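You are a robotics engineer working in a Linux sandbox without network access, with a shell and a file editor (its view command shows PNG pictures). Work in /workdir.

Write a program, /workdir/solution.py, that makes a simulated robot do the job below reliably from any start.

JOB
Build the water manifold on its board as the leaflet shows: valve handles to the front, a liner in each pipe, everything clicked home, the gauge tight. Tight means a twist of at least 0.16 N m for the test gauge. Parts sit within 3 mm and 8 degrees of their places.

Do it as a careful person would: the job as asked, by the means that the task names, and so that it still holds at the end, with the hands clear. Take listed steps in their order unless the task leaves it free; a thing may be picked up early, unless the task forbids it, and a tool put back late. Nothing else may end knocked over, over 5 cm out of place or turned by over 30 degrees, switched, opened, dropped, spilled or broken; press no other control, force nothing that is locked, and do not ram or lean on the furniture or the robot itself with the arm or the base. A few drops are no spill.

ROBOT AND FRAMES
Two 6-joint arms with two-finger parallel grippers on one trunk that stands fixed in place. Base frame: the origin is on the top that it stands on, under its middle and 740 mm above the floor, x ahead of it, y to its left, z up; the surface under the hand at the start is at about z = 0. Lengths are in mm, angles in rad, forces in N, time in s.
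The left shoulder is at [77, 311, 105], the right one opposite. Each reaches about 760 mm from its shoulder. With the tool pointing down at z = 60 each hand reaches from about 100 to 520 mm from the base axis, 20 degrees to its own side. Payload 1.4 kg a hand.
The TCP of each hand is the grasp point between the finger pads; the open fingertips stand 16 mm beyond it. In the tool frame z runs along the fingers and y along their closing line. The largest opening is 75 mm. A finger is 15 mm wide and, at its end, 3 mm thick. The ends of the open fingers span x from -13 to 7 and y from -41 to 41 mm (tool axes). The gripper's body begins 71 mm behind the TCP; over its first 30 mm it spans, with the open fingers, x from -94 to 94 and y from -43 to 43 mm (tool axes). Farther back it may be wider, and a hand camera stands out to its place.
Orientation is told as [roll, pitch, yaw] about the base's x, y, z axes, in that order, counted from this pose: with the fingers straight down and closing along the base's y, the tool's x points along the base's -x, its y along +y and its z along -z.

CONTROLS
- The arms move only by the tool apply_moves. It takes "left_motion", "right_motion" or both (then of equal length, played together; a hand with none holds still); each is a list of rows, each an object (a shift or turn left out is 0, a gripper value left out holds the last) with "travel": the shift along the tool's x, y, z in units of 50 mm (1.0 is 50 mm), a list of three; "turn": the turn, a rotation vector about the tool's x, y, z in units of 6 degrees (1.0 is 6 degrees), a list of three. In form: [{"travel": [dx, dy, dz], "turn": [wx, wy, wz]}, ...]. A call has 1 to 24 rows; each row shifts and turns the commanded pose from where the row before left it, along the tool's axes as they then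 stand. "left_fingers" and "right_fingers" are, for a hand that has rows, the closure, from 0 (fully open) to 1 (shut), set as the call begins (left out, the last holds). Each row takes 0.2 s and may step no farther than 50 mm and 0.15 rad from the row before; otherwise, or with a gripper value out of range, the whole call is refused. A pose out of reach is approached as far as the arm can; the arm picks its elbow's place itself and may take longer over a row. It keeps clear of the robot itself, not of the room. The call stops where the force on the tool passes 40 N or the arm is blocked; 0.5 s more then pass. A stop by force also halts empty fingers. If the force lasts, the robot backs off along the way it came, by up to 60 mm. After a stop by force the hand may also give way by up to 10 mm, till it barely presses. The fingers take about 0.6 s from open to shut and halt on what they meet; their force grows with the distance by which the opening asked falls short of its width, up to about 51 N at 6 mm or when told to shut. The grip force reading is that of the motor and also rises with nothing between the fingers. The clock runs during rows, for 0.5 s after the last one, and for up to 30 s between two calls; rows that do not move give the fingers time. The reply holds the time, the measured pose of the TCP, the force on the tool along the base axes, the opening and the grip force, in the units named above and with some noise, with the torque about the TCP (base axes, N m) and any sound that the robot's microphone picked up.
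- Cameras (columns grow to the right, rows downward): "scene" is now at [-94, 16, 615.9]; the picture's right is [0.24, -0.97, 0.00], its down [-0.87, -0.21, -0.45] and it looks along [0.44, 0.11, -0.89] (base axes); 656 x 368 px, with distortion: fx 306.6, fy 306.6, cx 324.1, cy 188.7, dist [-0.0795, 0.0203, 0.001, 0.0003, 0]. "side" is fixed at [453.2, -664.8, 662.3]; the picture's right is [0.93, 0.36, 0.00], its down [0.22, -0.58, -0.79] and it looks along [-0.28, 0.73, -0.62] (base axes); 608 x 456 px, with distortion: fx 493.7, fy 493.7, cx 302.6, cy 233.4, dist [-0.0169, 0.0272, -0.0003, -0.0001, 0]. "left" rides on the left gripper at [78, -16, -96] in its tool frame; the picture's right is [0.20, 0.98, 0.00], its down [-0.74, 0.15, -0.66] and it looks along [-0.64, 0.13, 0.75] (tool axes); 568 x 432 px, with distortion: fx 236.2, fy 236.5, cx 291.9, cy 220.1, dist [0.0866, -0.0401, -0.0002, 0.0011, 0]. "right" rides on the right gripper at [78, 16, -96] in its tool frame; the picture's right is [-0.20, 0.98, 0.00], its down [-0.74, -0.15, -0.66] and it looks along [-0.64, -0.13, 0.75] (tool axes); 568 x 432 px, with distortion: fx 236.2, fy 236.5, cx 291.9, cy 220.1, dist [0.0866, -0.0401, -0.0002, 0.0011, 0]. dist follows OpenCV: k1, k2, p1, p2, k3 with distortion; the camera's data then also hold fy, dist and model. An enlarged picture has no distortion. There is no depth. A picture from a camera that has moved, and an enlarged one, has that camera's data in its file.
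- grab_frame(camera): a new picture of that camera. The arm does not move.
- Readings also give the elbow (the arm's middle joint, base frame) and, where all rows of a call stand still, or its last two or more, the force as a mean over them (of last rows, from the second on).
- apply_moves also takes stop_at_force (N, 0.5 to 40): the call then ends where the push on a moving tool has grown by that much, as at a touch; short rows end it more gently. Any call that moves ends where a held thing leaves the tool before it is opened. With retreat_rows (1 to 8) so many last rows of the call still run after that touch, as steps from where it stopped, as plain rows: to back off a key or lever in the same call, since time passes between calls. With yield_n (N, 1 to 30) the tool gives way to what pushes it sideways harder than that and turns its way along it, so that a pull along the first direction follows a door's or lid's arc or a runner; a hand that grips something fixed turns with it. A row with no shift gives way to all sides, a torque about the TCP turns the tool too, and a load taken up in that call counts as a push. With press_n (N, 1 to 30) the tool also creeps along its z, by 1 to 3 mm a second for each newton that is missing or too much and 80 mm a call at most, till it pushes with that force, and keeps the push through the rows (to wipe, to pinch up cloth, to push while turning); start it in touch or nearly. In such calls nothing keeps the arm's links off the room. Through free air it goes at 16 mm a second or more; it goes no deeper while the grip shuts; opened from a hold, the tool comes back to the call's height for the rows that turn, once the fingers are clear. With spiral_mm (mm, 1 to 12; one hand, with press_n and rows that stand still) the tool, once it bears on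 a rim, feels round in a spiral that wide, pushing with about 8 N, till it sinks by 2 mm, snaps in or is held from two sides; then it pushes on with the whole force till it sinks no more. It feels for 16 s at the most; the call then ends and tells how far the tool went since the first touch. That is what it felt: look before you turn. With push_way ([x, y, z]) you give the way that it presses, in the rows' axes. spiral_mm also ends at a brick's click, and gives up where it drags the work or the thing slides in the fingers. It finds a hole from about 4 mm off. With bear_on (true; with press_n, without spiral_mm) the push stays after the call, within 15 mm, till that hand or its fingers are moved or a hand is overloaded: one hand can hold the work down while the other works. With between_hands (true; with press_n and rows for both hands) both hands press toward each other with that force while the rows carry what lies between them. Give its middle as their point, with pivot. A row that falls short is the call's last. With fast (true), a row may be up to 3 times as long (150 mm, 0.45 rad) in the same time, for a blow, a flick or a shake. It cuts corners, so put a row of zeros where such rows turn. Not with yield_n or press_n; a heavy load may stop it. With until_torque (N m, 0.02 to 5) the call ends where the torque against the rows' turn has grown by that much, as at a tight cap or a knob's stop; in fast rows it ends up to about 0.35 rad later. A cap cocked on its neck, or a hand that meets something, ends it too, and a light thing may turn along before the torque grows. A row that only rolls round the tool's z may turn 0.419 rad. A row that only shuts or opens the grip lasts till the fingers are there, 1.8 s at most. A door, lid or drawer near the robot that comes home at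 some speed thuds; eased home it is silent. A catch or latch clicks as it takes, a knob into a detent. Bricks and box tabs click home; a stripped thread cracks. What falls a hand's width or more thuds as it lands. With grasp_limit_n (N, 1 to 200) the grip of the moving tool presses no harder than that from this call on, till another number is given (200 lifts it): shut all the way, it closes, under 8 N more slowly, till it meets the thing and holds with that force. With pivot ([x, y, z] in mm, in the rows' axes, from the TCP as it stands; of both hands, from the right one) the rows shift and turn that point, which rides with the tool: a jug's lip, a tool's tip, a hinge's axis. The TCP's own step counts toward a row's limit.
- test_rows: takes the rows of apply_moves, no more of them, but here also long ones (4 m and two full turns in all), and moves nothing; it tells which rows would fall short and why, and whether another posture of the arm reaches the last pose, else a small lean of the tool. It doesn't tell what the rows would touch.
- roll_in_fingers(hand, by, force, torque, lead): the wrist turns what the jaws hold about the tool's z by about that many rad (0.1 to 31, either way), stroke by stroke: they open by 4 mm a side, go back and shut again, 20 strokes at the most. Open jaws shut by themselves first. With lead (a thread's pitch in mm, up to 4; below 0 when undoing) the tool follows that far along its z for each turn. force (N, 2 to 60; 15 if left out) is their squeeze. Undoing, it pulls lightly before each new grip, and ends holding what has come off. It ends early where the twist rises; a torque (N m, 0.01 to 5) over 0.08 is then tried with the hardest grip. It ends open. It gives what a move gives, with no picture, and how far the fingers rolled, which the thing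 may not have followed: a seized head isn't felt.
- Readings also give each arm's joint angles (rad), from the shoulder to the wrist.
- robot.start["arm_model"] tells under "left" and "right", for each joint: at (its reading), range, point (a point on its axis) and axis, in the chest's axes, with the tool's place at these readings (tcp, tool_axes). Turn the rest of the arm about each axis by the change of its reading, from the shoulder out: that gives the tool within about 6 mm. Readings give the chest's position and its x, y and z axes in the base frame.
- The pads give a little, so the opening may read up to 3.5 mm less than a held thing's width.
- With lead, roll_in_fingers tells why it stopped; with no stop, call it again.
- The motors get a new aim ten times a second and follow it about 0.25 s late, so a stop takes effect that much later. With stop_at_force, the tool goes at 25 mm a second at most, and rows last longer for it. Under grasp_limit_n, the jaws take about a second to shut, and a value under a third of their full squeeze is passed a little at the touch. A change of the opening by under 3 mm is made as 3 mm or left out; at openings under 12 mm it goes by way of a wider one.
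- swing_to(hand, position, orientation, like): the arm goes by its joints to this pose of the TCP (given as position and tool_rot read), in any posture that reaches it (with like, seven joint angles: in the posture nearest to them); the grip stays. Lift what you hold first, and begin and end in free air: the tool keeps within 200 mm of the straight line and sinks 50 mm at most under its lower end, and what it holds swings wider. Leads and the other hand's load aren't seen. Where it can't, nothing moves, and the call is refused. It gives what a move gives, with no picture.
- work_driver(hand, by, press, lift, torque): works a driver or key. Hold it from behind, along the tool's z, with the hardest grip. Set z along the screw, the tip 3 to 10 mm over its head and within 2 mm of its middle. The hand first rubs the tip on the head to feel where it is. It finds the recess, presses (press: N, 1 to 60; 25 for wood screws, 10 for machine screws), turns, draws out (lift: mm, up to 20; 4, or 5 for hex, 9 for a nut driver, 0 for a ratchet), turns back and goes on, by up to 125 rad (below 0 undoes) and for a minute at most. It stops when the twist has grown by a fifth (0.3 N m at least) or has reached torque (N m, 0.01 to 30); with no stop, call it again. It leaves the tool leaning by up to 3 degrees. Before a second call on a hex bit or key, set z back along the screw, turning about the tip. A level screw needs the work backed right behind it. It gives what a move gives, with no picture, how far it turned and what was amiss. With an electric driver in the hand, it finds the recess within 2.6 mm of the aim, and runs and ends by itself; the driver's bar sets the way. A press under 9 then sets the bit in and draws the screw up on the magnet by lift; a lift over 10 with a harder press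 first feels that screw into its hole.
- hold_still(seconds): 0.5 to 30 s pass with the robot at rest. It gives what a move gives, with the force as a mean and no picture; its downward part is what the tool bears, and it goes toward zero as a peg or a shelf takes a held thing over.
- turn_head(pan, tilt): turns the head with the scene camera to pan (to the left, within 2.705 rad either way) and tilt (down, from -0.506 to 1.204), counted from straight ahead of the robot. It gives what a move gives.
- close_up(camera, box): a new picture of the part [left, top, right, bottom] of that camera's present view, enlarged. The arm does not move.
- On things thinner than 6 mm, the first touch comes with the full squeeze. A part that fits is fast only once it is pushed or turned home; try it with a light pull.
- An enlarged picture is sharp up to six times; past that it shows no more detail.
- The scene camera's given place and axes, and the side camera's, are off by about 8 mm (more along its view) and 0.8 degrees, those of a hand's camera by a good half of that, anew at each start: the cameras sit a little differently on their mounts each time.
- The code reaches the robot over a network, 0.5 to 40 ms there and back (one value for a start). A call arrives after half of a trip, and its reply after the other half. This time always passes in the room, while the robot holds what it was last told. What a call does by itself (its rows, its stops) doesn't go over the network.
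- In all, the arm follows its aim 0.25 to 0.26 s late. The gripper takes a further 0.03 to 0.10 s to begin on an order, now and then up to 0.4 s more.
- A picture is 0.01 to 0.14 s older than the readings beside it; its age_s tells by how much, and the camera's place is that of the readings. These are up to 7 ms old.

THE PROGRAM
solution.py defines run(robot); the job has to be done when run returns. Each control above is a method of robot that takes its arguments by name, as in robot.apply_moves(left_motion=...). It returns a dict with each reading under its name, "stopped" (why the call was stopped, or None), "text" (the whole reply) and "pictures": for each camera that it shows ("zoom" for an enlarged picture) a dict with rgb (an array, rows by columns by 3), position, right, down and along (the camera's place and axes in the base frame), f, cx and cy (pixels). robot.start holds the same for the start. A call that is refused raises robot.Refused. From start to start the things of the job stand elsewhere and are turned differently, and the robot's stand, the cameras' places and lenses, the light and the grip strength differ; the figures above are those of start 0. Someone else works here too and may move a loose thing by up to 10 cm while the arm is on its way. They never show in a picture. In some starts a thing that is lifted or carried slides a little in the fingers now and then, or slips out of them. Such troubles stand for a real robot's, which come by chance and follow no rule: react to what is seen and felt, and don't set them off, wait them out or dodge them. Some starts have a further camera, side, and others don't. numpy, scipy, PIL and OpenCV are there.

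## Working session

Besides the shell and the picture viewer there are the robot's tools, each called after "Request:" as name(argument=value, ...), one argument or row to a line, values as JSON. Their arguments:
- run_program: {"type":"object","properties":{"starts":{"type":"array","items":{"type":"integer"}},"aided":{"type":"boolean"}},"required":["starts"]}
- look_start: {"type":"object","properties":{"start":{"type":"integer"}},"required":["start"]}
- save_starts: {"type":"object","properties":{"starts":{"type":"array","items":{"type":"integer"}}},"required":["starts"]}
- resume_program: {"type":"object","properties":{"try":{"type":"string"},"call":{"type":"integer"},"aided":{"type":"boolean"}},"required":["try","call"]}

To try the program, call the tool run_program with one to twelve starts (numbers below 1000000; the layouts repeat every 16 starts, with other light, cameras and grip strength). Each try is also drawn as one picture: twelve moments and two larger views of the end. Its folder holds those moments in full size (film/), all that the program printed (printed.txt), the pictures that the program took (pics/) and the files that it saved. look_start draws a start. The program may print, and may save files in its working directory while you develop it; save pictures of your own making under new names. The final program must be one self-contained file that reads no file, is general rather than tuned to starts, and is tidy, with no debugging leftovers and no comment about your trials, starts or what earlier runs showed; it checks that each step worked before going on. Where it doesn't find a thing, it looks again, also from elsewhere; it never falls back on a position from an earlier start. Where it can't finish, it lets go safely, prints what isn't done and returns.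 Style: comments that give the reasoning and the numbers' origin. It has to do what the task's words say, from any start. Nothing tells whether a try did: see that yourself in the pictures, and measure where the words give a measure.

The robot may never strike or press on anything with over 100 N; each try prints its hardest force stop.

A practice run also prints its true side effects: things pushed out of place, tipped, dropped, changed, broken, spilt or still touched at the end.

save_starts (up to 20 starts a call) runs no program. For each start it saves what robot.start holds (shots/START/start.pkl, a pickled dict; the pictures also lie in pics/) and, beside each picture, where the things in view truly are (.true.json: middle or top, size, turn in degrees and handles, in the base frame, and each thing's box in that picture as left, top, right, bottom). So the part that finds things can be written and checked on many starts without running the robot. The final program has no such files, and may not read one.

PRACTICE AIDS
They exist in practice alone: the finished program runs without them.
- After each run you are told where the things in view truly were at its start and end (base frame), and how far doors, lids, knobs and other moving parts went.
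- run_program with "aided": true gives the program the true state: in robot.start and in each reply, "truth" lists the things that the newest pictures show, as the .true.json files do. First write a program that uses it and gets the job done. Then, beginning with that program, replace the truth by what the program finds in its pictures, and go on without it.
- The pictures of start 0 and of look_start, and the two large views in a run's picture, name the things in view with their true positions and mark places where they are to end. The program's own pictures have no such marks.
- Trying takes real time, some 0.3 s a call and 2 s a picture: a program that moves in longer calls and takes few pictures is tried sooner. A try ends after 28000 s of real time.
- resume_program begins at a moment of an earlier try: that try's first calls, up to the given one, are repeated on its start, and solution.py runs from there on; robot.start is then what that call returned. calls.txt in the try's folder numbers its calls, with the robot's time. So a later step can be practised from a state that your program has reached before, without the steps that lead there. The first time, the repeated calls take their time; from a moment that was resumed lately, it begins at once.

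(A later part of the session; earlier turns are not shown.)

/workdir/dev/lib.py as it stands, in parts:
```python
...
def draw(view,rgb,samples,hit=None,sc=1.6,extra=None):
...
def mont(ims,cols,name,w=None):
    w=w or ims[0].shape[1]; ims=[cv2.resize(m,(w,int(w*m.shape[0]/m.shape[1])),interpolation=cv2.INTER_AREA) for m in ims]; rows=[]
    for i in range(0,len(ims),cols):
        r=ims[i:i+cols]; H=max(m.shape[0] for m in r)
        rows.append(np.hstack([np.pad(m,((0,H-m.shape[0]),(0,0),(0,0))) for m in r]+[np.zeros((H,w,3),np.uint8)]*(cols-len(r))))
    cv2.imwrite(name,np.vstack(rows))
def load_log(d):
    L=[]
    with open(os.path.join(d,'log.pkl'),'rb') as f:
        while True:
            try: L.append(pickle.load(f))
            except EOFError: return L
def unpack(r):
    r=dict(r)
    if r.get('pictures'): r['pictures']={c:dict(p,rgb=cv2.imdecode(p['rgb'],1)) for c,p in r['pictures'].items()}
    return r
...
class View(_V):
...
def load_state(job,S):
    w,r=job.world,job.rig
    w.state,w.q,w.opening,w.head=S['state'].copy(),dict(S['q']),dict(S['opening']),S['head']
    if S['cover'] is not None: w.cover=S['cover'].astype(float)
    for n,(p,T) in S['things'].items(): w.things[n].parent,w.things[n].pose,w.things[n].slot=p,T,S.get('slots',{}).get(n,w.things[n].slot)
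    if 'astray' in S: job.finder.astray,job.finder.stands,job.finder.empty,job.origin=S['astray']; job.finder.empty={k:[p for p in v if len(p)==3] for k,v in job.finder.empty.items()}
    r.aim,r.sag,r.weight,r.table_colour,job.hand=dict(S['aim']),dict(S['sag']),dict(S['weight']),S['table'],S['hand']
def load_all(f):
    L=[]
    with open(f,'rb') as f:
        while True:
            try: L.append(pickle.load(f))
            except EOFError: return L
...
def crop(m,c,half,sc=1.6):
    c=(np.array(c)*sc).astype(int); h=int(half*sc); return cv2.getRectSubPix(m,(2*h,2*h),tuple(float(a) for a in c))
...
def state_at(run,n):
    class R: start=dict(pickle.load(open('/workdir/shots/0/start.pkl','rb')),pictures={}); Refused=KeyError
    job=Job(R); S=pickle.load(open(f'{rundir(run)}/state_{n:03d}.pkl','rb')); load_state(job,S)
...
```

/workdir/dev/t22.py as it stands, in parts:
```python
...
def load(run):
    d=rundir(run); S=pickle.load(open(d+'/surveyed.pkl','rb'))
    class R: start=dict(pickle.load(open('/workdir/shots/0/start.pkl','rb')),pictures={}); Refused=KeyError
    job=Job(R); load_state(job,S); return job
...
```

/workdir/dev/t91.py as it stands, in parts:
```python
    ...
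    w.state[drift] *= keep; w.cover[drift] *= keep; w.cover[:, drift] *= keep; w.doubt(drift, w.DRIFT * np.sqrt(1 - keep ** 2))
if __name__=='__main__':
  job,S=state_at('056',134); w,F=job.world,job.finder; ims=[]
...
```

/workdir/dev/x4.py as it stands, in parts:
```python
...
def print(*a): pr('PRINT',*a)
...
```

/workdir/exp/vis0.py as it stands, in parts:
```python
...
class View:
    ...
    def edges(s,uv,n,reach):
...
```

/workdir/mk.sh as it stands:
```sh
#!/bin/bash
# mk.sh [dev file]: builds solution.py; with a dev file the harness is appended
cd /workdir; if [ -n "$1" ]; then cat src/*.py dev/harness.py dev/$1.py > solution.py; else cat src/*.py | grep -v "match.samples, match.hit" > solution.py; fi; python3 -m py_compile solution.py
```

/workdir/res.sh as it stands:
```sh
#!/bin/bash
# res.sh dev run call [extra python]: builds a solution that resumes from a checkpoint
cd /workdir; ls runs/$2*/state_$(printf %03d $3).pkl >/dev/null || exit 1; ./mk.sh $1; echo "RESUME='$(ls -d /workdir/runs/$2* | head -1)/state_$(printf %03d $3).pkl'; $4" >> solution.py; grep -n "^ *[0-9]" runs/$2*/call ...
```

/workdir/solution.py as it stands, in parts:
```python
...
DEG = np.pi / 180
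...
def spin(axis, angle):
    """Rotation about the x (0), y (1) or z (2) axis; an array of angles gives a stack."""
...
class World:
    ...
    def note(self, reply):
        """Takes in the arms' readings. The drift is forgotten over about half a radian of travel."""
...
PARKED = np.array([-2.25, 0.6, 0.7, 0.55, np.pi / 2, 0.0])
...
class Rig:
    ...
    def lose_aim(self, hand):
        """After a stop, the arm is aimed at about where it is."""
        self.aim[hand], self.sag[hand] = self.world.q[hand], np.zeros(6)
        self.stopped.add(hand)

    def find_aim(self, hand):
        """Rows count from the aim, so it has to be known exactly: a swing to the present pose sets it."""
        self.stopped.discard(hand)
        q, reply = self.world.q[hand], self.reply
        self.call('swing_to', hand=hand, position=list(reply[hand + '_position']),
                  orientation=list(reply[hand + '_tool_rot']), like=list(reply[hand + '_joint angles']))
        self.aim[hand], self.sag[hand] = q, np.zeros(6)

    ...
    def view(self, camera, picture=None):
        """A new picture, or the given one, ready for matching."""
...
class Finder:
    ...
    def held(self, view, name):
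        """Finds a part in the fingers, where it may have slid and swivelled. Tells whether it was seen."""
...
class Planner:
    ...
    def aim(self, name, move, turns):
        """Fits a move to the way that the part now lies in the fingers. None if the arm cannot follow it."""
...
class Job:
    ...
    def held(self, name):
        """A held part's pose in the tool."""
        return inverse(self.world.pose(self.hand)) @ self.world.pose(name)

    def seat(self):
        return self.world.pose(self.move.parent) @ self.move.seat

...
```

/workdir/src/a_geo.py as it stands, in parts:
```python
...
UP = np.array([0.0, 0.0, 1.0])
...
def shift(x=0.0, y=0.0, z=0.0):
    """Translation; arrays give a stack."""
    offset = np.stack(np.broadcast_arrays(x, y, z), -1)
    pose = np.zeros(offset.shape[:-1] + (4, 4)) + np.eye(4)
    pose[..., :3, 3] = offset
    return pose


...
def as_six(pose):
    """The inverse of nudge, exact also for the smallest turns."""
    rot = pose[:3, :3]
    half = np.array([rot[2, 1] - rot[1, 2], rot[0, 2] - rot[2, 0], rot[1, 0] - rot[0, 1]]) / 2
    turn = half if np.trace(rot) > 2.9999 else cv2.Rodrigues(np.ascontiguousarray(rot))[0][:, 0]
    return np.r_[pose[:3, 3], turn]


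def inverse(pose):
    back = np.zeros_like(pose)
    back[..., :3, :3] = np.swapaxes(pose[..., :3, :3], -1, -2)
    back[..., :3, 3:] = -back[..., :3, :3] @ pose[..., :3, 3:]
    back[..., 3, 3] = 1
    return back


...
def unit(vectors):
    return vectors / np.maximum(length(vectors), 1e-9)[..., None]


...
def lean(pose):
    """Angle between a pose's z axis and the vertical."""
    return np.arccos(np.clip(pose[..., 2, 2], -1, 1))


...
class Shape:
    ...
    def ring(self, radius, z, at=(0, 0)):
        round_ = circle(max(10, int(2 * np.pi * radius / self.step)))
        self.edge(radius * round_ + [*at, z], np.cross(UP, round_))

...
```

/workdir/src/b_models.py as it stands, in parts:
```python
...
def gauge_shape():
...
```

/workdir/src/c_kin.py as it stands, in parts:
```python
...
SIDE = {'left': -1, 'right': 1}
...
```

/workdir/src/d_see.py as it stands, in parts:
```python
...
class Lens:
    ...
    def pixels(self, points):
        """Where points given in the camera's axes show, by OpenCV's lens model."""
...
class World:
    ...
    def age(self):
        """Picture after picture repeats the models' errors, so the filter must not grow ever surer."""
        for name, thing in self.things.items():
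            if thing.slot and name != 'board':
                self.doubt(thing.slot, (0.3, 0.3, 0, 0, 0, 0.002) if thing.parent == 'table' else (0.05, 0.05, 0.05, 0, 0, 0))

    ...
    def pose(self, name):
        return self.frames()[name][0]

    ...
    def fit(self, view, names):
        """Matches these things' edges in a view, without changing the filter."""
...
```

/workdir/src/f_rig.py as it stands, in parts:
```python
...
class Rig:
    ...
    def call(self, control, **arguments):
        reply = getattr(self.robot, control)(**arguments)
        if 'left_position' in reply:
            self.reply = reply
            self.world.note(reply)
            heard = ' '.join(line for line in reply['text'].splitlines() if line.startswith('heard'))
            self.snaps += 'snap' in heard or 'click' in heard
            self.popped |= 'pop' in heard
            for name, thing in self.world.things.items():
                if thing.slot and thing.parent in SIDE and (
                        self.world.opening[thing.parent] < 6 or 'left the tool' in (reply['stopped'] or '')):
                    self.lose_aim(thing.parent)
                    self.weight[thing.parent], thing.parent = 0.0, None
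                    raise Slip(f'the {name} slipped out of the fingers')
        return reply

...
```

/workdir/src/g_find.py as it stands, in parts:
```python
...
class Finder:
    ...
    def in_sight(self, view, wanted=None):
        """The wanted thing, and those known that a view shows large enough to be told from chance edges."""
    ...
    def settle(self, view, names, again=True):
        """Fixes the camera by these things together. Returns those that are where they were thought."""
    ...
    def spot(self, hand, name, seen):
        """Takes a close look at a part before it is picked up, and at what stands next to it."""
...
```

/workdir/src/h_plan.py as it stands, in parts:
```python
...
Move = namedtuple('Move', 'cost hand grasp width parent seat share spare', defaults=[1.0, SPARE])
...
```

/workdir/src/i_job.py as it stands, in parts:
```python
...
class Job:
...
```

View /workdir/tmp_a.png

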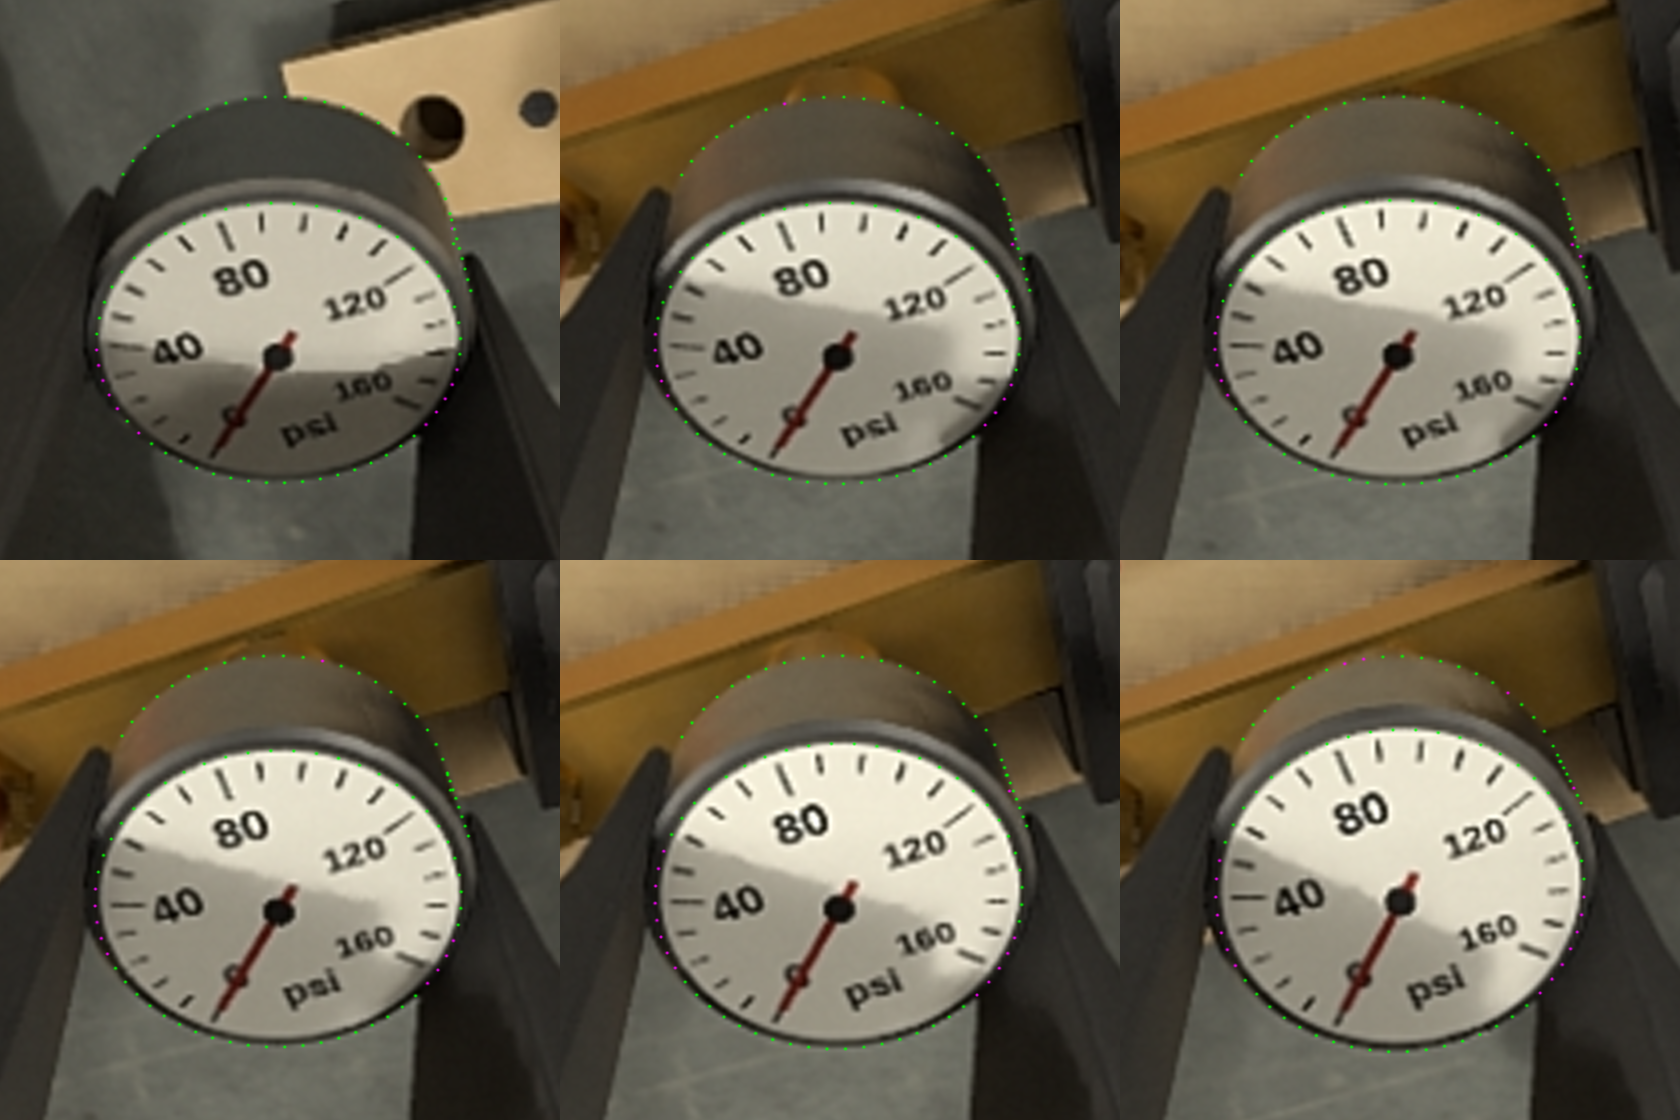

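```bash
cd /workdir && for d in runs/04[4-9]* runs/05[0-2]* runs/056*; do [ -f $d/out.txt ] && python3 - $d <<'E'
import sys,re
d=sys.argv[1]; on=False; zs=[]
for l in open(d+'/out.txt'):
    if 'picked gauge' in l: on=True
    if 'HOME gauge' in l: on=False
    if on and 'sight off' in l:
        v=re.findall(r'\[([^\]]*)\]',l)[0].split(); zs.append('%s(%.1f)'%(v[2],(float(v[0])**2+float(v[1])**2)**.5))
if zs: print(d[5:],' '.join(zs))
E
done; grep -h "HOME gauge" runs/04[4-9]*/out.txt runs/05[0-2]*/out.txt | cut -c1-200 | head -40
```

```text
046_start35 39.1(9.1) 40.2(1.8) 16.6(0.8) 5.3(0.3)
048_start113 38.9(1.8) 16.7(0.7) 5.2(0.4)
048_start114 38.4(4.8) 14.7(1.1) 6.(0.5)
048_start117 38.3(2.6) 16.5(0.4) 5.3(0.1)
048_start126 38.7(4.0) 16.7(1.5) 6.1(0.5)
050_start118 37.6(1.8) 14.4(0.6) 5.4(0.4)
050_start119 37.4(5.2) 15.1(0.5) 5.2(0.6)
050_start120 37.6(5.9) 15.7(1.7) 5.8(0.6)
050_start122 38.4(4.2) 15.7(0.6) 5.8(0.7)
050_start123 40.3(3.7) 16.(0.8) 5.1(0.7)
050_start125 39.1(3.1) 14.6(1.9) 5.4(0.7)
051_start128 37.7(4.6) 15.2(0.7) 5.6(0.6)
051_start130 40.7(5.3) 16.(0.8) 6.1(0.4)
051_start131 38.(2.6) 15.1(1.9) 5.4(0.5)
051_start132 39.2(1.4) 16.4(1.1) 5.3(0.1)
051_start133 37.7(3.4) 15.1(0.4) 5.2(0.2)
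051_start140 41.6(3.0) 16.6(1.6) 5.4(0.7)
051_start142 37.8(3.4) 15.4(0.6) 6.3(0.5)
051_start153 38.(5.4) 15.7(0.6) 6.8(0.0)
052_start159 37.3(2.0) 16.(0.2) 5.8(0.1)
052_start161 38.3(2.2) 15.9(0.7) 5.8(0.3)
052_start166 38.4(3.6) 15.7(1.2) 5.4(0.3)
052_start169 37.5(0.7) 16.3(1.3) 6.7(0.2)
052_start170 38.7(2.1) 15.4(0.7) 5.3(0.5)
052_start171 39.8(5.4) 15.3(0.8) 5.4(0.3)
052_start174 38.2(2.9) 16.2(0.6) 6.5(0.5)
052_start175 36.4(0.6) 16.2(2.0) 5.5(0.2)
056_start210 36.6(3.8) 13.9(0.6) 5.9(0.4)
686 1568 HOME gauge off [ 0.1 -0.2  0.4  0.8 -1.4  0. ] true@686 [255.0, 257.0, 81.0] yaw 154.0 tilt 0 z [58.0, 103.0] est [252.4 257.5  81.4]
229  341 HOME gauge off [ 0.1 -0.1  0.4  0.3  2.  -0. ] 
189  305 HOME gauge off [ 0.  -0.2  0.8 -0.9  2.7  0. ] 
200  317 HOME gauge off [ 0.2 -0.2  0.5  5.4  0.   0. ] 
460  645 HOME gauge off [-0.2  0.2  0.4 -0.  -0.2 -0. ] 
208  337 HOME gauge off [ 0.2 -0.1  0.7 -1.   3.1  0. ] 
196  337 HOME gauge off [ 0.2 -0.3  0.3  0.2  3.7 -0. ] 
194  327 HOME gauge off [ 0.2 -0.1  0.8 -1.9  3.6 -0. ] 
207  346 HOME gauge off [ 0.1 -0.2  1.  -0.2  3.7 -0. ] 
193  320 HOME gauge off [ 0.2 -0.2  0.3 -0.6  1.5 -0. ] 
191  315 HOME gauge off [ 0.1 -0.1  0.3  0.9  1.7 -0. ] 
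204  401 HOME gauge off [ 0.1 -0.1  0.5  0.4  2.2 -0. ] 
213  349 HOME gauge off [ 0.  -0.1  0.5 -2.   2.7  0. ] 
232  375 HOME gauge off [ 0.1 -0.2  0.5  0.2  2.3 -0. ] 
188  352 HOME gauge off [ 0.2  0.   0.1  1.3  2.9 -0. ] 
193  348 HOME gauge off [ 0.2 -0.4  0.3 -0.3  5.1 -0. ] 
199  388 HOME gauge off [ 0.  -0.2  0.4  4.3  0.2  0. ] 
420  690 HOME gauge off [-0.2  0.3  0.8 -4.6  0.4 -0. ] 
230  486 HOME gauge off [-0.1  0.1  0.6  2.1 -0.2 -0. ] 
227  411 HOME gauge off [-0.1 -0.1  1.   4.8  2.   0. ] 
196  327 HOME gauge off [ 0.1 -0.1  1.   0.5  3.3 -0. ] 
185  316 HOME gauge off [ 0.  -0.1  0.4  0.   1.5 -0. ] 
241  431 HOME gauge off [-0.2  0.1  0.6  0.8 -2.4  0. ] 
188  329 HOME gauge off [ 0.2 -0.2  0.4  0.6  2.6  0. ] 
204  332 HOME gauge off [ 0.2 -0.1  0.3  1.8  1.6  0. ] 
424  609 HOME gauge off [-0.2  0.2  0.8 -2.7 -0.6  0. ] 
260  491 HOME gauge off [-0.   0.   0.7  4.  -1.8  0. ] 
```

```bash
cd /workdir && for d in runs/0[0-4]*; do [ -f $d/out.txt ] && python3 - $d <<'E'
import sys,re
d=sys.argv[1]; on=False; zs=[]
for l in open(d+'/out.txt'):
    if 'picked gauge' in l: on=True
    if 'HOME gauge' in l or 'gauge done' in l: on=False
    if on and 'sight off' in l:
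        v=re.findall(r'\[([^\]]*)\]',l)[0].split(); zs.append('%s(%.1f)'%(v[2],(float(v[0])**2+float(v[1])**2)**.5))
if zs and int(d[5:8])<46: print(d[5:],' '.join(zs[:16]))
E
done; cut -c1-140 runs/056_start210/pics/{153,155,159,156,157,158,160,161,162}_left.json 2>/dev/null; ls runs/056_start210/pics | grep json | sed -n 28,45p | tr '\n' ' '
```

```text
017_start0 26.1(2.9) 15.9(1.4) 5.2(0.5)
034_start1 39.7(2.3) 15.3(1.1) 5.8(0.3)
034_start2 37.6(4.2) 13.8(1.0) 5.7(0.2)
039_start25 40.3(3.4) 15.9(1.0) 7.(0.1)
039_start28 35.(4.6) 14.9(0.2) 5.4(0.2)
039_start29 40.2(2.3) 16.9(0.3) 5.5(0.6)
039_start31 39.7(3.4) 15.5(1.6) 6.8(0.4)
042_start32 39.3(2.9) 15.6(0.6) 5.6(0.5)
042_start35 41.5(4.6) 45.2(14.2) 42.5(2.6) 41.2(10.5) 48.4(2.6) 27.(0.7) 14.2(0.7) 49.(3.8) 25.7(1.0) 14.3(0.8) 48.2(2.5) 27.5(0.4) 13.9(1.2) 51.2(7.1) 24.4(0.3) 13.5(1.0)
{"position": [208.8, 241.7, 210.1], "right": [-0.8004, 0.5987, 0.0307], "down": [0.4786, 0.6072, 0.6342], "along": [0.361, 0.5224, -0.7725],
{"position": [207.4, 245.6, 231.1], "right": [-0.8069, 0.5906, -0.0004], "down": [0.4523, 0.6183, 0.6428], "along": [0.3799, 0.5185, -0.7661
119_left.json 122_left.json 126_left.json 130_left.json 143_left.json 145_left.json 154_left.json 157_left.json 159_left.json 163_left.json 238_left.json 240_left.json 248_left.json 250_left.json 252_left.json 260_left.json 272_left.json 
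```

```bash
cd /workdir && ./res.sh x4 056 134 "LAST=4" && cat >> solution.py <<'E'
def HOOK(job):
    job.world.note(job.rig.reply); job.rig.lose_aim('left'); job.rig.lose_aim('right'); job.rig.find_aim('left'); job.rig.stopped.discard('right'); job.rig.aim['right']=PARKED
    job.move=job.move._replace(seat=job.move.seat@spin(2,-75*DEG))
    job.finder.held(job.rig.view('left'),'gauge')
    job.screw=lambda:1/0
VERB=1
E
sed -n 670,677p runs/055_start210/calls.txt
```

```text
241:241 365.3 s apply_moves
670 780.1 s apply_moves
671 781.4 s apply_moves
672 783.1 s apply_moves
673 783.2 s grab_frame
674 788.8 s apply_moves
675 789.9 s apply_moves
676 790.0 s grab_frame
677 791.5 s apply_moves
```

Request:
resume_program(
  try="055_start210",
  call=672,
  aided=true,
)

```text
start 210: the program ran to its end; ended at 797 s after 12 calls; force stops 0; side effects: pm gauge is still touched; picture: runs/057_start210/film.png
truly, at the start (base frame, mm): brass manifold bar middle [354.0, 253.0, 26.0], turned -79.0 degrees; pipe liner middle [285.0, -77.0, 18.0], turned -90.0 degrees; pipe liner middle [285.0, -119.0, 18.0], turned -90.0 degrees; pipe liner middle [285.0, -161.0, 18.0], turned -90.0 degrees; pipe liner middle [285.0, -203.0, 18.0], turned -90.0 degrees; saddle clamp middle [266.0, 497.0, 9.0], turned -100.0 degrees; saddle clamp middle [372.0, 489.0, 9.0], turned -55.0 degrees; test gauge middle [390.0, 615.0, 31.0], turned -90.0 degrees; red ball valve middle [301.0, 551.0, 33.0], turned -70.0 degrees; blue ball valve middle [151.0, 536.0, 33.0], turned -126.0 degrees; white ball valve middle [192.0, 432.0, 33.0], turned -115.0 degrees; orange ball valve middle [121.0, 447.0, 33.0], turned -128.0 degrees; red pipe length middle [360.0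, -119.0, 48.0], turned -90.0 degrees; blue pipe length middle [360.0, -203.0, 48.0], turned -90.0 degrees; white pipe length middle [360.0, -77.0, 48.0], turned -90.0 degrees; orange pipe length middle [360.0, -161.0, 48.0], turned -90.0 degrees
truly, at the end (base frame, mm): brass manifold bar middle [255.0, 195.0, 56.0], turned -90.0 degrees; pipe liner middle [285.0, -77.0, 18.0], turned -90.0 degrees; pipe liner middle [285.0, -119.0, 18.0], turned -90.0 degrees; pipe liner middle [285.0, -161.0, 18.0], turned -90.0 degrees; pipe liner middle [285.0, -203.0, 18.0], turned -90.0 degrees; saddle clamp middle [255.0, 358.0, 65.0], turned -90.0 degrees; saddle clamp middle [255.0, 32.0, 65.0], turned -90.0 degrees; test gauge middle [255.0, 307.0, 86.0], turned 91.0 degrees; red ball valve middle [301.0, 551.0, 33.0], turned -70.0 degrees; blue ball valve middle [151.0, 536.0, 33.0], turned -126.0 degrees; white ball valve middle [192.0, 432.0, 33.0], turned -115.0 degrees; orange ball valve middle [121.0, 447.0, 33.0], turned -128.0 degrees; red pipe length middle [360.0, -119.0, 48.0], turned -90.0 degrees; blue pipe length middle [360.0, -203.0, 48.0], turned -90.0 degrees; white pipe length middle [360.0, -77.0, 48.0], turned -90.0 degrees; orange pipe length middle [360.0, -161.0, 48.0], turned -90.0 degrees
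```

```bash
cd /workdir && cut -c1-260 runs/057_start210/out.txt | head -40
```

```text
136  784    fit left strain 2.3 gauge 88/81/69
139  791    fit left strain 3.2 board 63/93/98; bar 84/82/85; pipe rack 44/96/92; first clamp 100/76/97; second clamp 41/87/90; red pipe 38/77/58; white pipe 75/74/77; orange pipe 10/42/56
139  791    fit left strain 0.5 gauge 88/85/95
139  791 sight off [ 3.8 -0.  37.6 -0.7 59.2 13.5] hold [-1.3  1.  -0.2  1.1  2.   0. ] true@139 [258.0, 307.0, 116.0] yaw 91.0 tilt 3 z [92.0, 140.0] est [258.6 304.8 118.3]
140  792    steer l [256. 305. 112.] miss [-0.1  0.  -1.7] [-0.  1.  1.] sag [ 0. -0. -4.  4.  0. -0.] F [0.7, -1.0, 0.4]  
141  792    fit left strain 2.0 board 61/91/98; bar 74/84/83; pipe rack 42/92/92; first clamp 100/83/94; second clamp 32/81/89; red pipe 32/70/54; white valve 21/75/50; white pipe 62/79/82
141  792    fit left strain 0.4 gauge 88/86/96
141  792 sight off [-0.2 -0.8 13.9  1.5  2.5 -3.6] hold [-1.2  1.  -0.2  1.1  1.9  0. ] true@141 [256.0, 306.0, 93.0] yaw 90.0 tilt 1 z [69.0, 116.0] est [255.9 304.1  94.6]
142  794    steer l [256. 305. 110.] miss [-0.8  0.3  0.3] [ 1. -0.  0.] sag [ 0.  1. -5.  4.  0. -0.] F [-0.2, -0.5, -0.8]  
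143  794    steer l [256. 305. 110.] miss [-0.3 -0.4 -0.2] [-0. -1. -1.] sag [-0.  1. -5.  5.  0. -0.] F [-0.6, -0.1, -0.2]  
144  795    steer l [256. 305. 104.] miss [-0.7 -1.   0.1] [-4.  3. -1.] sag [-0.  1. -5.  5.  0. -0.] F [-0.2, -0.5, 1.3]  {'free': False}
145  797    steer l [256. 305.  99.] miss [-0.4 -0.5  4.8] [-3.  1. -0.] sag [-0.  1. -5.  5.  0. -0.] F [1.7, -0.3, 6.1]  {'free': False}
146  797    fit left strain 1.9 board 60/92/98; bar 70/83/79; pipe rack 38/81/92; first clamp 100/83/94; second clamp 25/92/83; red pipe 27/70/58; white valve 23/72/90; white pipe 49/76/83
146  797    fit left strain 0.7 gauge 88/84/97
146  797 sight off [-0.4 -0.7  7.6 10.3  8.   0.6] hold [-1.5  1.2 -0.1  1.5  2.6  0. ] true@146 [255.0, 307.0, 86.0] yaw 91.0 tilt 0 z [64.0, 109.0] est [255.6 304.3  88.5]
146  797 Traceback (most recent call last):
  File "solution.py", line 2712, in run
    _run(robot)
    ~~~~^^^^^^^
  File "solution.py", line 2561, in run
    job.build()
    ~~~~~~~~~^^
  File "solution.py", line 2542, in build
    self.do_step(list(parts))
    ~~~~~~~~~~~~^^^^^^^^^^^^^
  File "solution.py", line 2524, in do_step
    if self.fit(name, parent, seat):
       ~~~~~~~~^^^^^^^^^^^^^^^^^^^^
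  File "solution.py", line 2669, in g
    r=f(s,*a,**k); after(r,*a); return r
  File "solution.py", line 2493, in fit
    if self.advance(name, parent, seat, misses):
       ~~~~~~~~~~~~^^^^^^^^^^^^^^^^^^^^^^^^^^^^
  File "solution.py", line 2455, in advance
    self.screw()
    ~~~~~~~~~~^^
  File "solution.py", line 2720, in <lambda>
    job.screw=lambda:1/0
                     ~^~
ZeroDivisionError: division by zero
```

```bash
cd /workdir && export OMP_NUM_THREADS=1 && nproc && grep -n "class Shape" -A95 src/a_geo.py | head -130; cat > dev/t92.py <<'E'
exec(open('/workdir/dev/lib.py').read())
import re
# caches, for each logged run, the state before the first look at the held gauge and the replies up to its entry
out={}
for d in sorted(glob.glob('runs/048*')+glob.glob('runs/05[0-2]*')+glob.glob('runs/056*')):
    if not os.path.exists(d+'/out.txt'): continue
    ns=[]; on=False
    for l in open(d+'/out.txt'):
        if 'picked gauge' in l: on=True; ns=[int(l.split()[0])]
        if 'HOME gauge' in l: break
        if on and 'sight off' in l: ns.append(int(l.split()[0]))
    L=load_log(d); V=[v for v in load_all(d+'/views.pkl') if v[1]==ns[0] and v[0]=='before'][0]
    S=pickle.load(open(f'{d}/state_{ns[0]:03d}.pkl','rb'))
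    out[d[5:]]=(V[3],S['move'],[L[i][2] for i in range(V[3]['i'],V[3]['i']+ns[-1]-ns[0]+1)])
pickle.dump(out,open('dev/gauges.pkl','wb')); print(len(out))
E
python3 dev/t92.py
```

```text
1
151:class Shape:
152-    """A thing's model in its own frame, with its edges sampled `step` apart."""
153-
154-    def __init__(self, step, is_round=False):
155-        self.step, self.is_round = step, is_round
156-        self.solids = []
157-        self.edges = np.zeros((0, 7))   # point, direction, number of the edge
158-        self.flanks = np.zeros((0, 6))  # point on a round solid's axis, radius, slope, number
159-        self.spots = np.zeros((0, 4))   # point, number of the colour
160-        self.count = 0
161-        self.skins = {}
162-
163-    def solid(self, corners):
164-        self.solids.append(Solid(np.array(corners, float)))
165-
166-    def box(self, xs, ys, zs):
167-        self.solid([(x, y, z) for x in xs for y in ys for z in zs])
168-
169-    def edge(self, points, directions):
170-        rows = np.c_[points, directions, np.full(len(points), self.count)]
171-        self.edges = np.vstack([self.edges, rows])
172-        self.count += 1
173-
174-    def lines(self, *corners):
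175-        corners = np.array(corners, float)
176-        for a, b in zip(corners, corners[1:]):
177-            n = max(2, int(length(b - a) / self.step))
178-            self.edge(a + np.outer((np.arange(n) + 1) / (n + 1), b - a), [unit(b - a)] * n)
179-
180-    def ring(self, radius, z, at=(0, 0)):
181-        round_ = circle(max(10, int(2 * np.pi * radius / self.step)))
182-        self.edge(radius * round_ + [*at, z], np.cross(UP, round_))
183-
184-    def frame(self, xs, ys, z):
185-        self.lines(*[(xs[i], ys[j], z) for i, j in ((0, 0), (1, 0), (1, 1), (0, 1), (0, 0))])
186-
187-    def paint(self, colour, points):
188-        rows = np.c_[points, np.full(len(points), list(COLOURS).index(colour))]
189-        self.spots = np.vstack([self.spots, rows])
190-
191-    def patch(self, colour, xs, ys, zs, counts):
192-        """Spots spread over a rectangle: so many along each axis."""
193-        axes = [lo + (hi - lo) * (np.arange(n) + 0.5) / n for (lo, hi), n in zip((xs, ys, zs), counts)]
194-        self.paint(colour, np.stack(np.meshgrid(*axes), -1).reshape(-1, 3))
195-
196-    def block(self, xs, ys, zs, foot=True):
197-        """A box with its edges, those round its foot unless they are known not to show."""
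198-        self.box(xs, ys, zs)
199-        for z in zs[0 if foot else 1:]:
200-            self.frame(xs, ys, z)
201-        for x in xs:
202-            for y in ys:
203-                self.lines((x, y, zs[0]), (x, y, zs[1]))
204-
205-    def tube(self, radius, zs, colour=None, at=(0, 0), top_radius=None):
206-        """An upright cylinder or cone, whose outline depends on where it is seen from."""
207-        slope = ((top_radius or radius) - radius) / (zs[1] - zs[0])
208-        self.solid(np.vstack([(radius + slope * (z - zs[0])) * circle(12) + [*at, z] for z in zs]))
209-        n = max(2, int((zs[1] - zs[0]) / self.step))
210-        z = np.linspace(*zs, n + 2)[1:-1]
211-        rows = [(*at, h, radius + slope * (h - zs[0]), slope, self.count) for h in z]
212-        self.flanks = np.vstack([self.flanks, rows])
213-        self.count += 2
214-        if colour:
215-            for h in np.linspace(*zs, int((zs[1] - zs[0]) / 12) + 3)[1:-1]:
216-                self.paint(colour, (radius + slope * (h - zs[0])) * circle(8) + [*at, h])
217-
218-    def hides(self, eye, points, grow):
219-        hidden = np.zeros(len(points), bool)
220-        for solid in self.solids:
221-            hidden |= solid.hides(eye, points, grow)
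222-        return hidden
223-
224-    def seen_from(self, eye):
225-        """The edge samples and the spots that the shape itself does not hide from the eye."""
226-        axis, (radius, slope, number) = self.flanks[:, :3], self.flanks[:, 3:].T
227-        sight = eye - axis
228-        cosine = (radius + slope * sight[:, 2]) / np.maximum(length(sight[:, :2]), 1e-6)
229-        edges = [self.edges]
230-        for side in (0, 1):
231-            angle = np.arctan2(sight[:, 1], sight[:, 0]) + (2 * side - 1) * np.arccos(np.clip(cosine, -1, 1))
232-            out = np.c_[np.cos(angle), np.sin(angle), 0 * angle]
233-            rows = np.c_[axis + radius[:, None] * out, unit(slope[:, None] * out + UP), number + side]
234-            edges.append(rows[abs(cosine) < 1])
235-        edges = np.vstack(edges)
236-        # The solids are shrunk a little, so that they do not hide what lies on their own faces.
237-        hidden = self.hides(eye, np.vstack([edges[:, :3], self.spots[:, :3]]), -0.15)
238-        return edges[~hidden[:len(edges)]], self.spots[~hidden[len(edges):]]
239-
240-    def corners(self):
241-        return np.vstack([solid.corners for solid in self.solids])
242-
243-    def middle(self, pose=np.eye(4)):
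244-        return carry(pose, (self.corners().min(0) + self.corners().max(0))[None] / 2)[..., 0, :]
245-
246-    def grounded(self, turns):Traceback (most recent call last):
  File "/workdir/dev/t92.py", line 12, in <module>
    L=load_log(d); V=[v for v in load_all(d+'/views.pkl') if v[1]==ns[0] and v[0]=='before'][0]
                                 ~~~~~~~~^^^^^^^^^^^^^^^^
  File "<string>", line 59, in load_all
FileNotFoundError: [Errno 2] No such file or directory: 'runs/051_start137/views.pkl'
```

```bash
cd /workdir && export OMP_NUM_THREADS=1 && sed -i "s#if not os.path.exists(d+'/out.txt'): continue#if not os.path.exists(d+'/views.pkl'): continue#; s#    L=load_log(d); V=#    if len(ns)<3: continue\n    L=load_log(d); V=#; s#glob.glob('runs/056\*')#glob.glob('runs/05[67]*')#" dev/t92.py && sed -i "s#        if 'picked gauge' in l: on=True; ns=\[int(l.split()\[0\])\]#        if not l[:3].strip().isdigit(): continue\n        if 'picked gauge' in l or ('057' in d and not on): on=True; ns=[int(l.split()[0])]#; s#    S=pickle.load(open(f'{d}/state_{ns\[0\]:03d}.pkl','rb'))#    S=pickle.load(open(f'{d}/state_{ns[0]:03d}.pkl' if '057' not in d else 'runs/056_start210/state_134.pkl','rb'))#" dev/t92.py && python3 dev/t92.py && cat > dev/t93.py <<'E'
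exec(open('/workdir/dev/lib.py').read())
G=pickle.load(open('dev/gauges.pkl','rb')); START=dict(pickle.load(open('/workdir/shots/0/start.pkl','rb')),pictures={})
def trial(shape,show=()):
    res={}; ims=[]
    for key,(S,move,replies) in G.items():
        class R: start=START; Refused=KeyError
        job=Job(R); load_state(job,S); job.move=Move(*move); w,F=job.world,job.finder; w.things['gauge'].shape=shape; first=True
        for r in replies:
            r=unpack(r)
            if 'left_position' in r: w.note(r)
            p=(r.get('pictures') or {}).get(job.hand)
            if p is None: continue
            v=View(job.hand,p,job.rig.table_colour[job.hand])
            if not first: w.age(); F.settle(v,F.in_sight(v))
            F.held(v,'gauge'); first=False
        m=w.fit(v,['gauge']); T=inverse(job.seat())@w.pose('gauge'); way=unit((job.seat()-w.pose(job.hand+' camera'))[:3,3]*[1,1,0]); o=job.seat()[:3,:3]@T[:3,3]
        res[key]=(o[2],o@way,o@np.cross(UP,way),lean(T)/DEG,m.edges['gauge'])
        if key in show: ims.append(crop(draw(v,p['rgb'],m.samples,m.hit,4),m.samples.pixels.mean(0),70,4))
    if ims: mont(ims,3,'tmp_a.png',480)
    return res
def report(tag,res):
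    A=np.array(list(res.values())); print(tag,'mean',A.mean(0).round(2),'sd',A.std(0).round(2),'z',A[:,0].round(1),flush=True)
if __name__=='__main__':
    report('old',trial(gauge_shape(),('057_start210','051_start153','052_start169','050_start123','048_start113','052_start174')))
E
time python3 dev/t93.py
```

```text
28
old mean [ 5.76  0.08 -0.18  0.4   0.93] sd [0.58 0.27 0.36 0.24 0.04] z [5.2 6.  5.3 6.1 5.4 5.2 5.8 5.8 5.1 5.4 5.6 6.1 5.4 5.3 5.2 5.4 6.3 6.8 5.8 5.8 5.4 6.7 5.3 5.4 6.5 5.5 5.9 7.6]
real	0m45.351s
user	0m45.166s
sys	0m0.658s
```

View /workdir/tmp_a.png

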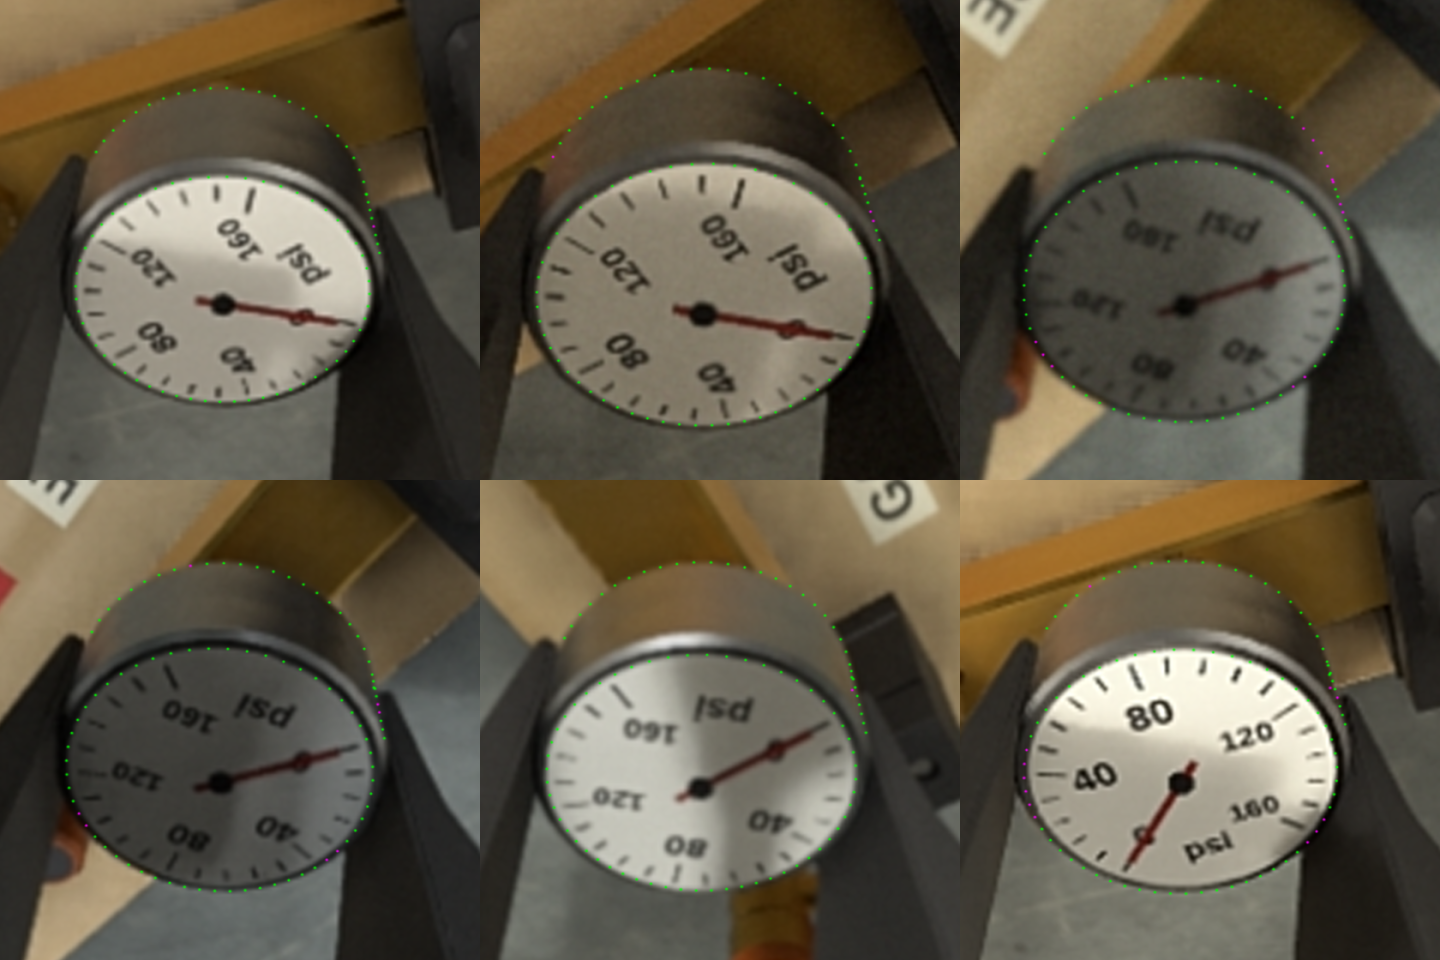

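```bash
cd /workdir && export OMP_NUM_THREADS=1 && cat > dev/t94.py <<'E'
__name__='x'
exec(open('/workdir/dev/t93.py').read())
for r,z in ((24.8,44),(24.8,44.5),(24.4,44.5),(24.4,44)):
    s=gauge_shape(); s.ring(r,z); report((r,z),trial(s))
E
time python3 dev/t94.py
```

```text
(24.8, 44) mean [ 5.73  0.21 -0.17  0.64  0.88] sd [0.31 0.27 0.37 0.21 0.06] z [5.6 6.  5.7 6.1 5.7 5.7 5.7 5.9 5.4 5.5 5.7 6.1 5.6 5.7 5.6 5.6 6.3 5.1 5.7 6.3 5.6 5.1 5.7 5.7 6.5 5.5 5.9 5.5]
(24.8, 44.5) mean [ 5.43  0.37 -0.18  0.84  0.88] sd [0.43 0.44 0.37 0.42 0.08] z [5.1 5.9 5.2 6.1 5.4 5.2 5.7 5.7 5.  5.3 5.5 6.  5.3 5.3 5.2 5.3 6.2 4.8 5.1 5.8 5.3 4.5 5.3 5.4 6.4 5.  5.9 5.2]
(24.4, 44.5) mean [ 5.77 -0.14 -0.27  0.84  0.76] sd [0.34 0.58 0.39 0.56 0.04] z [5.6 6.2 5.7 6.3 5.7 5.6 5.9 5.9 5.3 5.5 5.8 6.2 5.6 5.6 5.6 5.7 6.4 5.3 5.6 6.2 5.6 5.2 5.7 5.7 6.7 5.5 5.9 5.5]
(24.4, 44) mean [ 5.99  0.1  -0.25  1.16  0.75] sd [0.38 0.73 0.42 0.56 0.05] z [6.  6.2 6.3 6.1 5.3 6.5 5.8 5.8 5.7 5.3 5.5 6.3 5.4 6.  6.  5.4 6.5 6.2 6.1 6.9 6.  5.7 6.1 6.1 6.6 6.1 5.9 5.8]
real	3m59.961s
user	3m56.836s
sys	0m3.669s
```

```bash
cd /workdir && export OMP_NUM_THREADS=1 && cat dev/ed.py && cat > dev/t95.py <<'E'
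exec(open('/workdir/dev/lib.py').read())
# caches the first hand's look at the bar of each logged run, and where the bar was then found
out={}
for d in sorted(glob.glob('runs/048*')+glob.glob('runs/05[0-2]*')+glob.glob('runs/056*')):
    if not os.path.exists(d+'/views.pkl'): continue
    ns=[]
    for l in open(d+'/out.txt'):
        if 'picked bar' in l: break
        if 'plan bar' in l: ns.append(int(l.split()[0]))
    n=ns[-1]; L=load_log(d); A=load_all(d+'/views.pkl')
    V=[v for v in A if v[1]==n and v[0]=='before']; W=[v for v in A if v[1]==n and v[0]=='after']
    if not V or V[0][2] not in SIDE or 'zoom' in L[V[0][3]['i']][2]['pictures']: print('skip',d,ns); continue
    out[d[5:]]=(V[0][3],V[0][2],L[V[0][3]['i']][2],W[-1][3])
pickle.dump(out,open('dev/bars.pkl','wb')); print(len(out))
E
python3 dev/t95.py && cat > dev/t96.py <<'E'
exec(open('/workdir/dev/lib.py').read())
G=pickle.load(open('dev/bars.pkl','rb')); START=dict(pickle.load(open('/workdir/shots/0/start.pkl','rb')),pictures={})
rng=np.random.default_rng(1); N=int(sys.argv[1]); bad=tot=0
for key,(S,hand,reply,A) in G.items():
    row=[]
    for k in range(N):
        class R: start=START; Refused=KeyError
        job=Job(R); load_state(job,A); w,F=job.world,job.finder; true=w.pose('bar'); load_state(job,S); w.random=np.random.default_rng(k)
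        view=View(hand,unpack(reply)['pictures'][hand],job.rig.table_colour[hand]); job.rig.view=lambda *a:view
        F.inspect=lambda *a:False
        a=rng.uniform(0,2*np.pi); r=[0,rng.uniform(30,100),56,rng.uniform(30,100)][k%4]*(k>0); a=a if k%4!=2 else rng.choice([-1,1])*np.pi/2
        if k: w.things['bar'].pose=true@shift(r*np.cos(a),r*np.sin(a),0)@spin(2,rng.uniform(-10,10)*DEG*(k%4!=2)); w.state[w.things['bar'].slot]=0
        t=time.time(); ok=F.spot(hand,'bar',False)
        if not ok: row.append('  lost  '); continue
        e=as_six(inverse(true)@w.pose('bar')); wrong=abs(e[1])>15 or abs(e[5])>.2; bad+=wrong; tot+=1
        row.append('%s%4.0f/%3.0f'%(' *'[int(wrong)],e[1],e[5]/DEG))
    print(key,' '.join(row),'t %.1f'%(time.time()-t),flush=True)
print('wrong',bad,'of',tot)
E
time python3 dev/t96.py 4
```

```text
def _p(f): return '/workdir/'+f if '.' in f else '/workdir/src/'+f+'.py'
def sub(f,a,b,n=1):
    f=_p(f); s=open(f).read(); assert s.count(a)>=1,(f,a); open(f,'w').write(s.replace(a,b) if n==0 else s.replace(a,b,n))
def between(f,a,b,new):
    f=_p(f); s=open(f).read(); i=s.index(a); j=s.index(b,i) if b else len(s); open(f,'w').write(s[:i]+new+s[j:])
27
048_start113    -0/ -0    -0/ -0 *  57/ -0 *  56/ -0 t 0.8
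048_start114     0/  0 *  56/  0 *  48/180     0/  0 t 1.3
048_start117 *  -8/-180 * -58/ -1 *  54/ -1 *  49/-180 t 0.7
048_start126    -0/ -0 * -64/180 *  56/ -0    -0/ -0 t 1.6
050_start118     0/ -0 *  56/  0   lost      -0/  0 t 2.1
050_start119     0/  0 *  63/178 *  56/  0 *  56/  0 t 0.9
050_start120    -0/ -0    -0/ -0 * -64/180 *  57/  0 t 1.0
050_start122    -0/  0 *  56/  0 *  56/  0    -0/ -0 t 1.6
050_start123     0/  0 *  47/ -3 * -64/-180 * -64/180 t 2.2
050_start125    -0/ -0    -0/ -0 *  56/  0    -0/ -0 t 1.3
051_start128     0/  0 *  56/ -0 *  56/  0    -0/ -0 t 1.7
051_start130     0/  0    -0/ -0 * -64/180 *  24/ -4 t 1.1
051_start131    -0/ -0 *  47/179 * -65/180    -1/ -0 t 1.6
051_start132    -0/ -0 * -64/-180 * -64/-180 * -64/-180 t 1.0
051_start133     0/ -0    -0/ -0 * -64/180 *  49/ -1 t 1.0
051_start140    -0/ -0    -0/ -0 * -64/-180 *  56/  0 t 0.9
051_start142     0/ -0    -0/ -0 * -64/180     0/  0 t 1.4
051_start153     0/  0    -0/ -0 * -64/-180 *  56/ -0 t 1.2
052_start159     0/ -0     0/ -0 *  56/ -0     0/ -0 t 1.8
052_start161     0/ -0    -0/ -0 *  56/  0    -0/  0 t 1.9
052_start166     0/  0 *  49/-180 *  57/  0     0/  0 t 2.1
052_start169    -0/ -0 *  47/180 * -64/180    -0/ -0 t 2.3
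052_start170    -0/ -0    -0/ -0 *  56/ -0 *  48/180 t 0.9
052_start171     0/  0 *  -7/-180 *  56/  0    -0/ -0 t 1.2
052_start174    -0/  0 *  48/-180 *  56/ -0 *  53/  2 t 1.1
052_start175    -0/ -0 * -65/180 *  56/ -0 *  48/180 t 1.1
056_start210     0/ -0     0/ -0 * -64/180    -2/ -4 t 1.0
wrong 55 of 107
real	2m1.149s
user	2m2.872s
sys	0m1.246s
```

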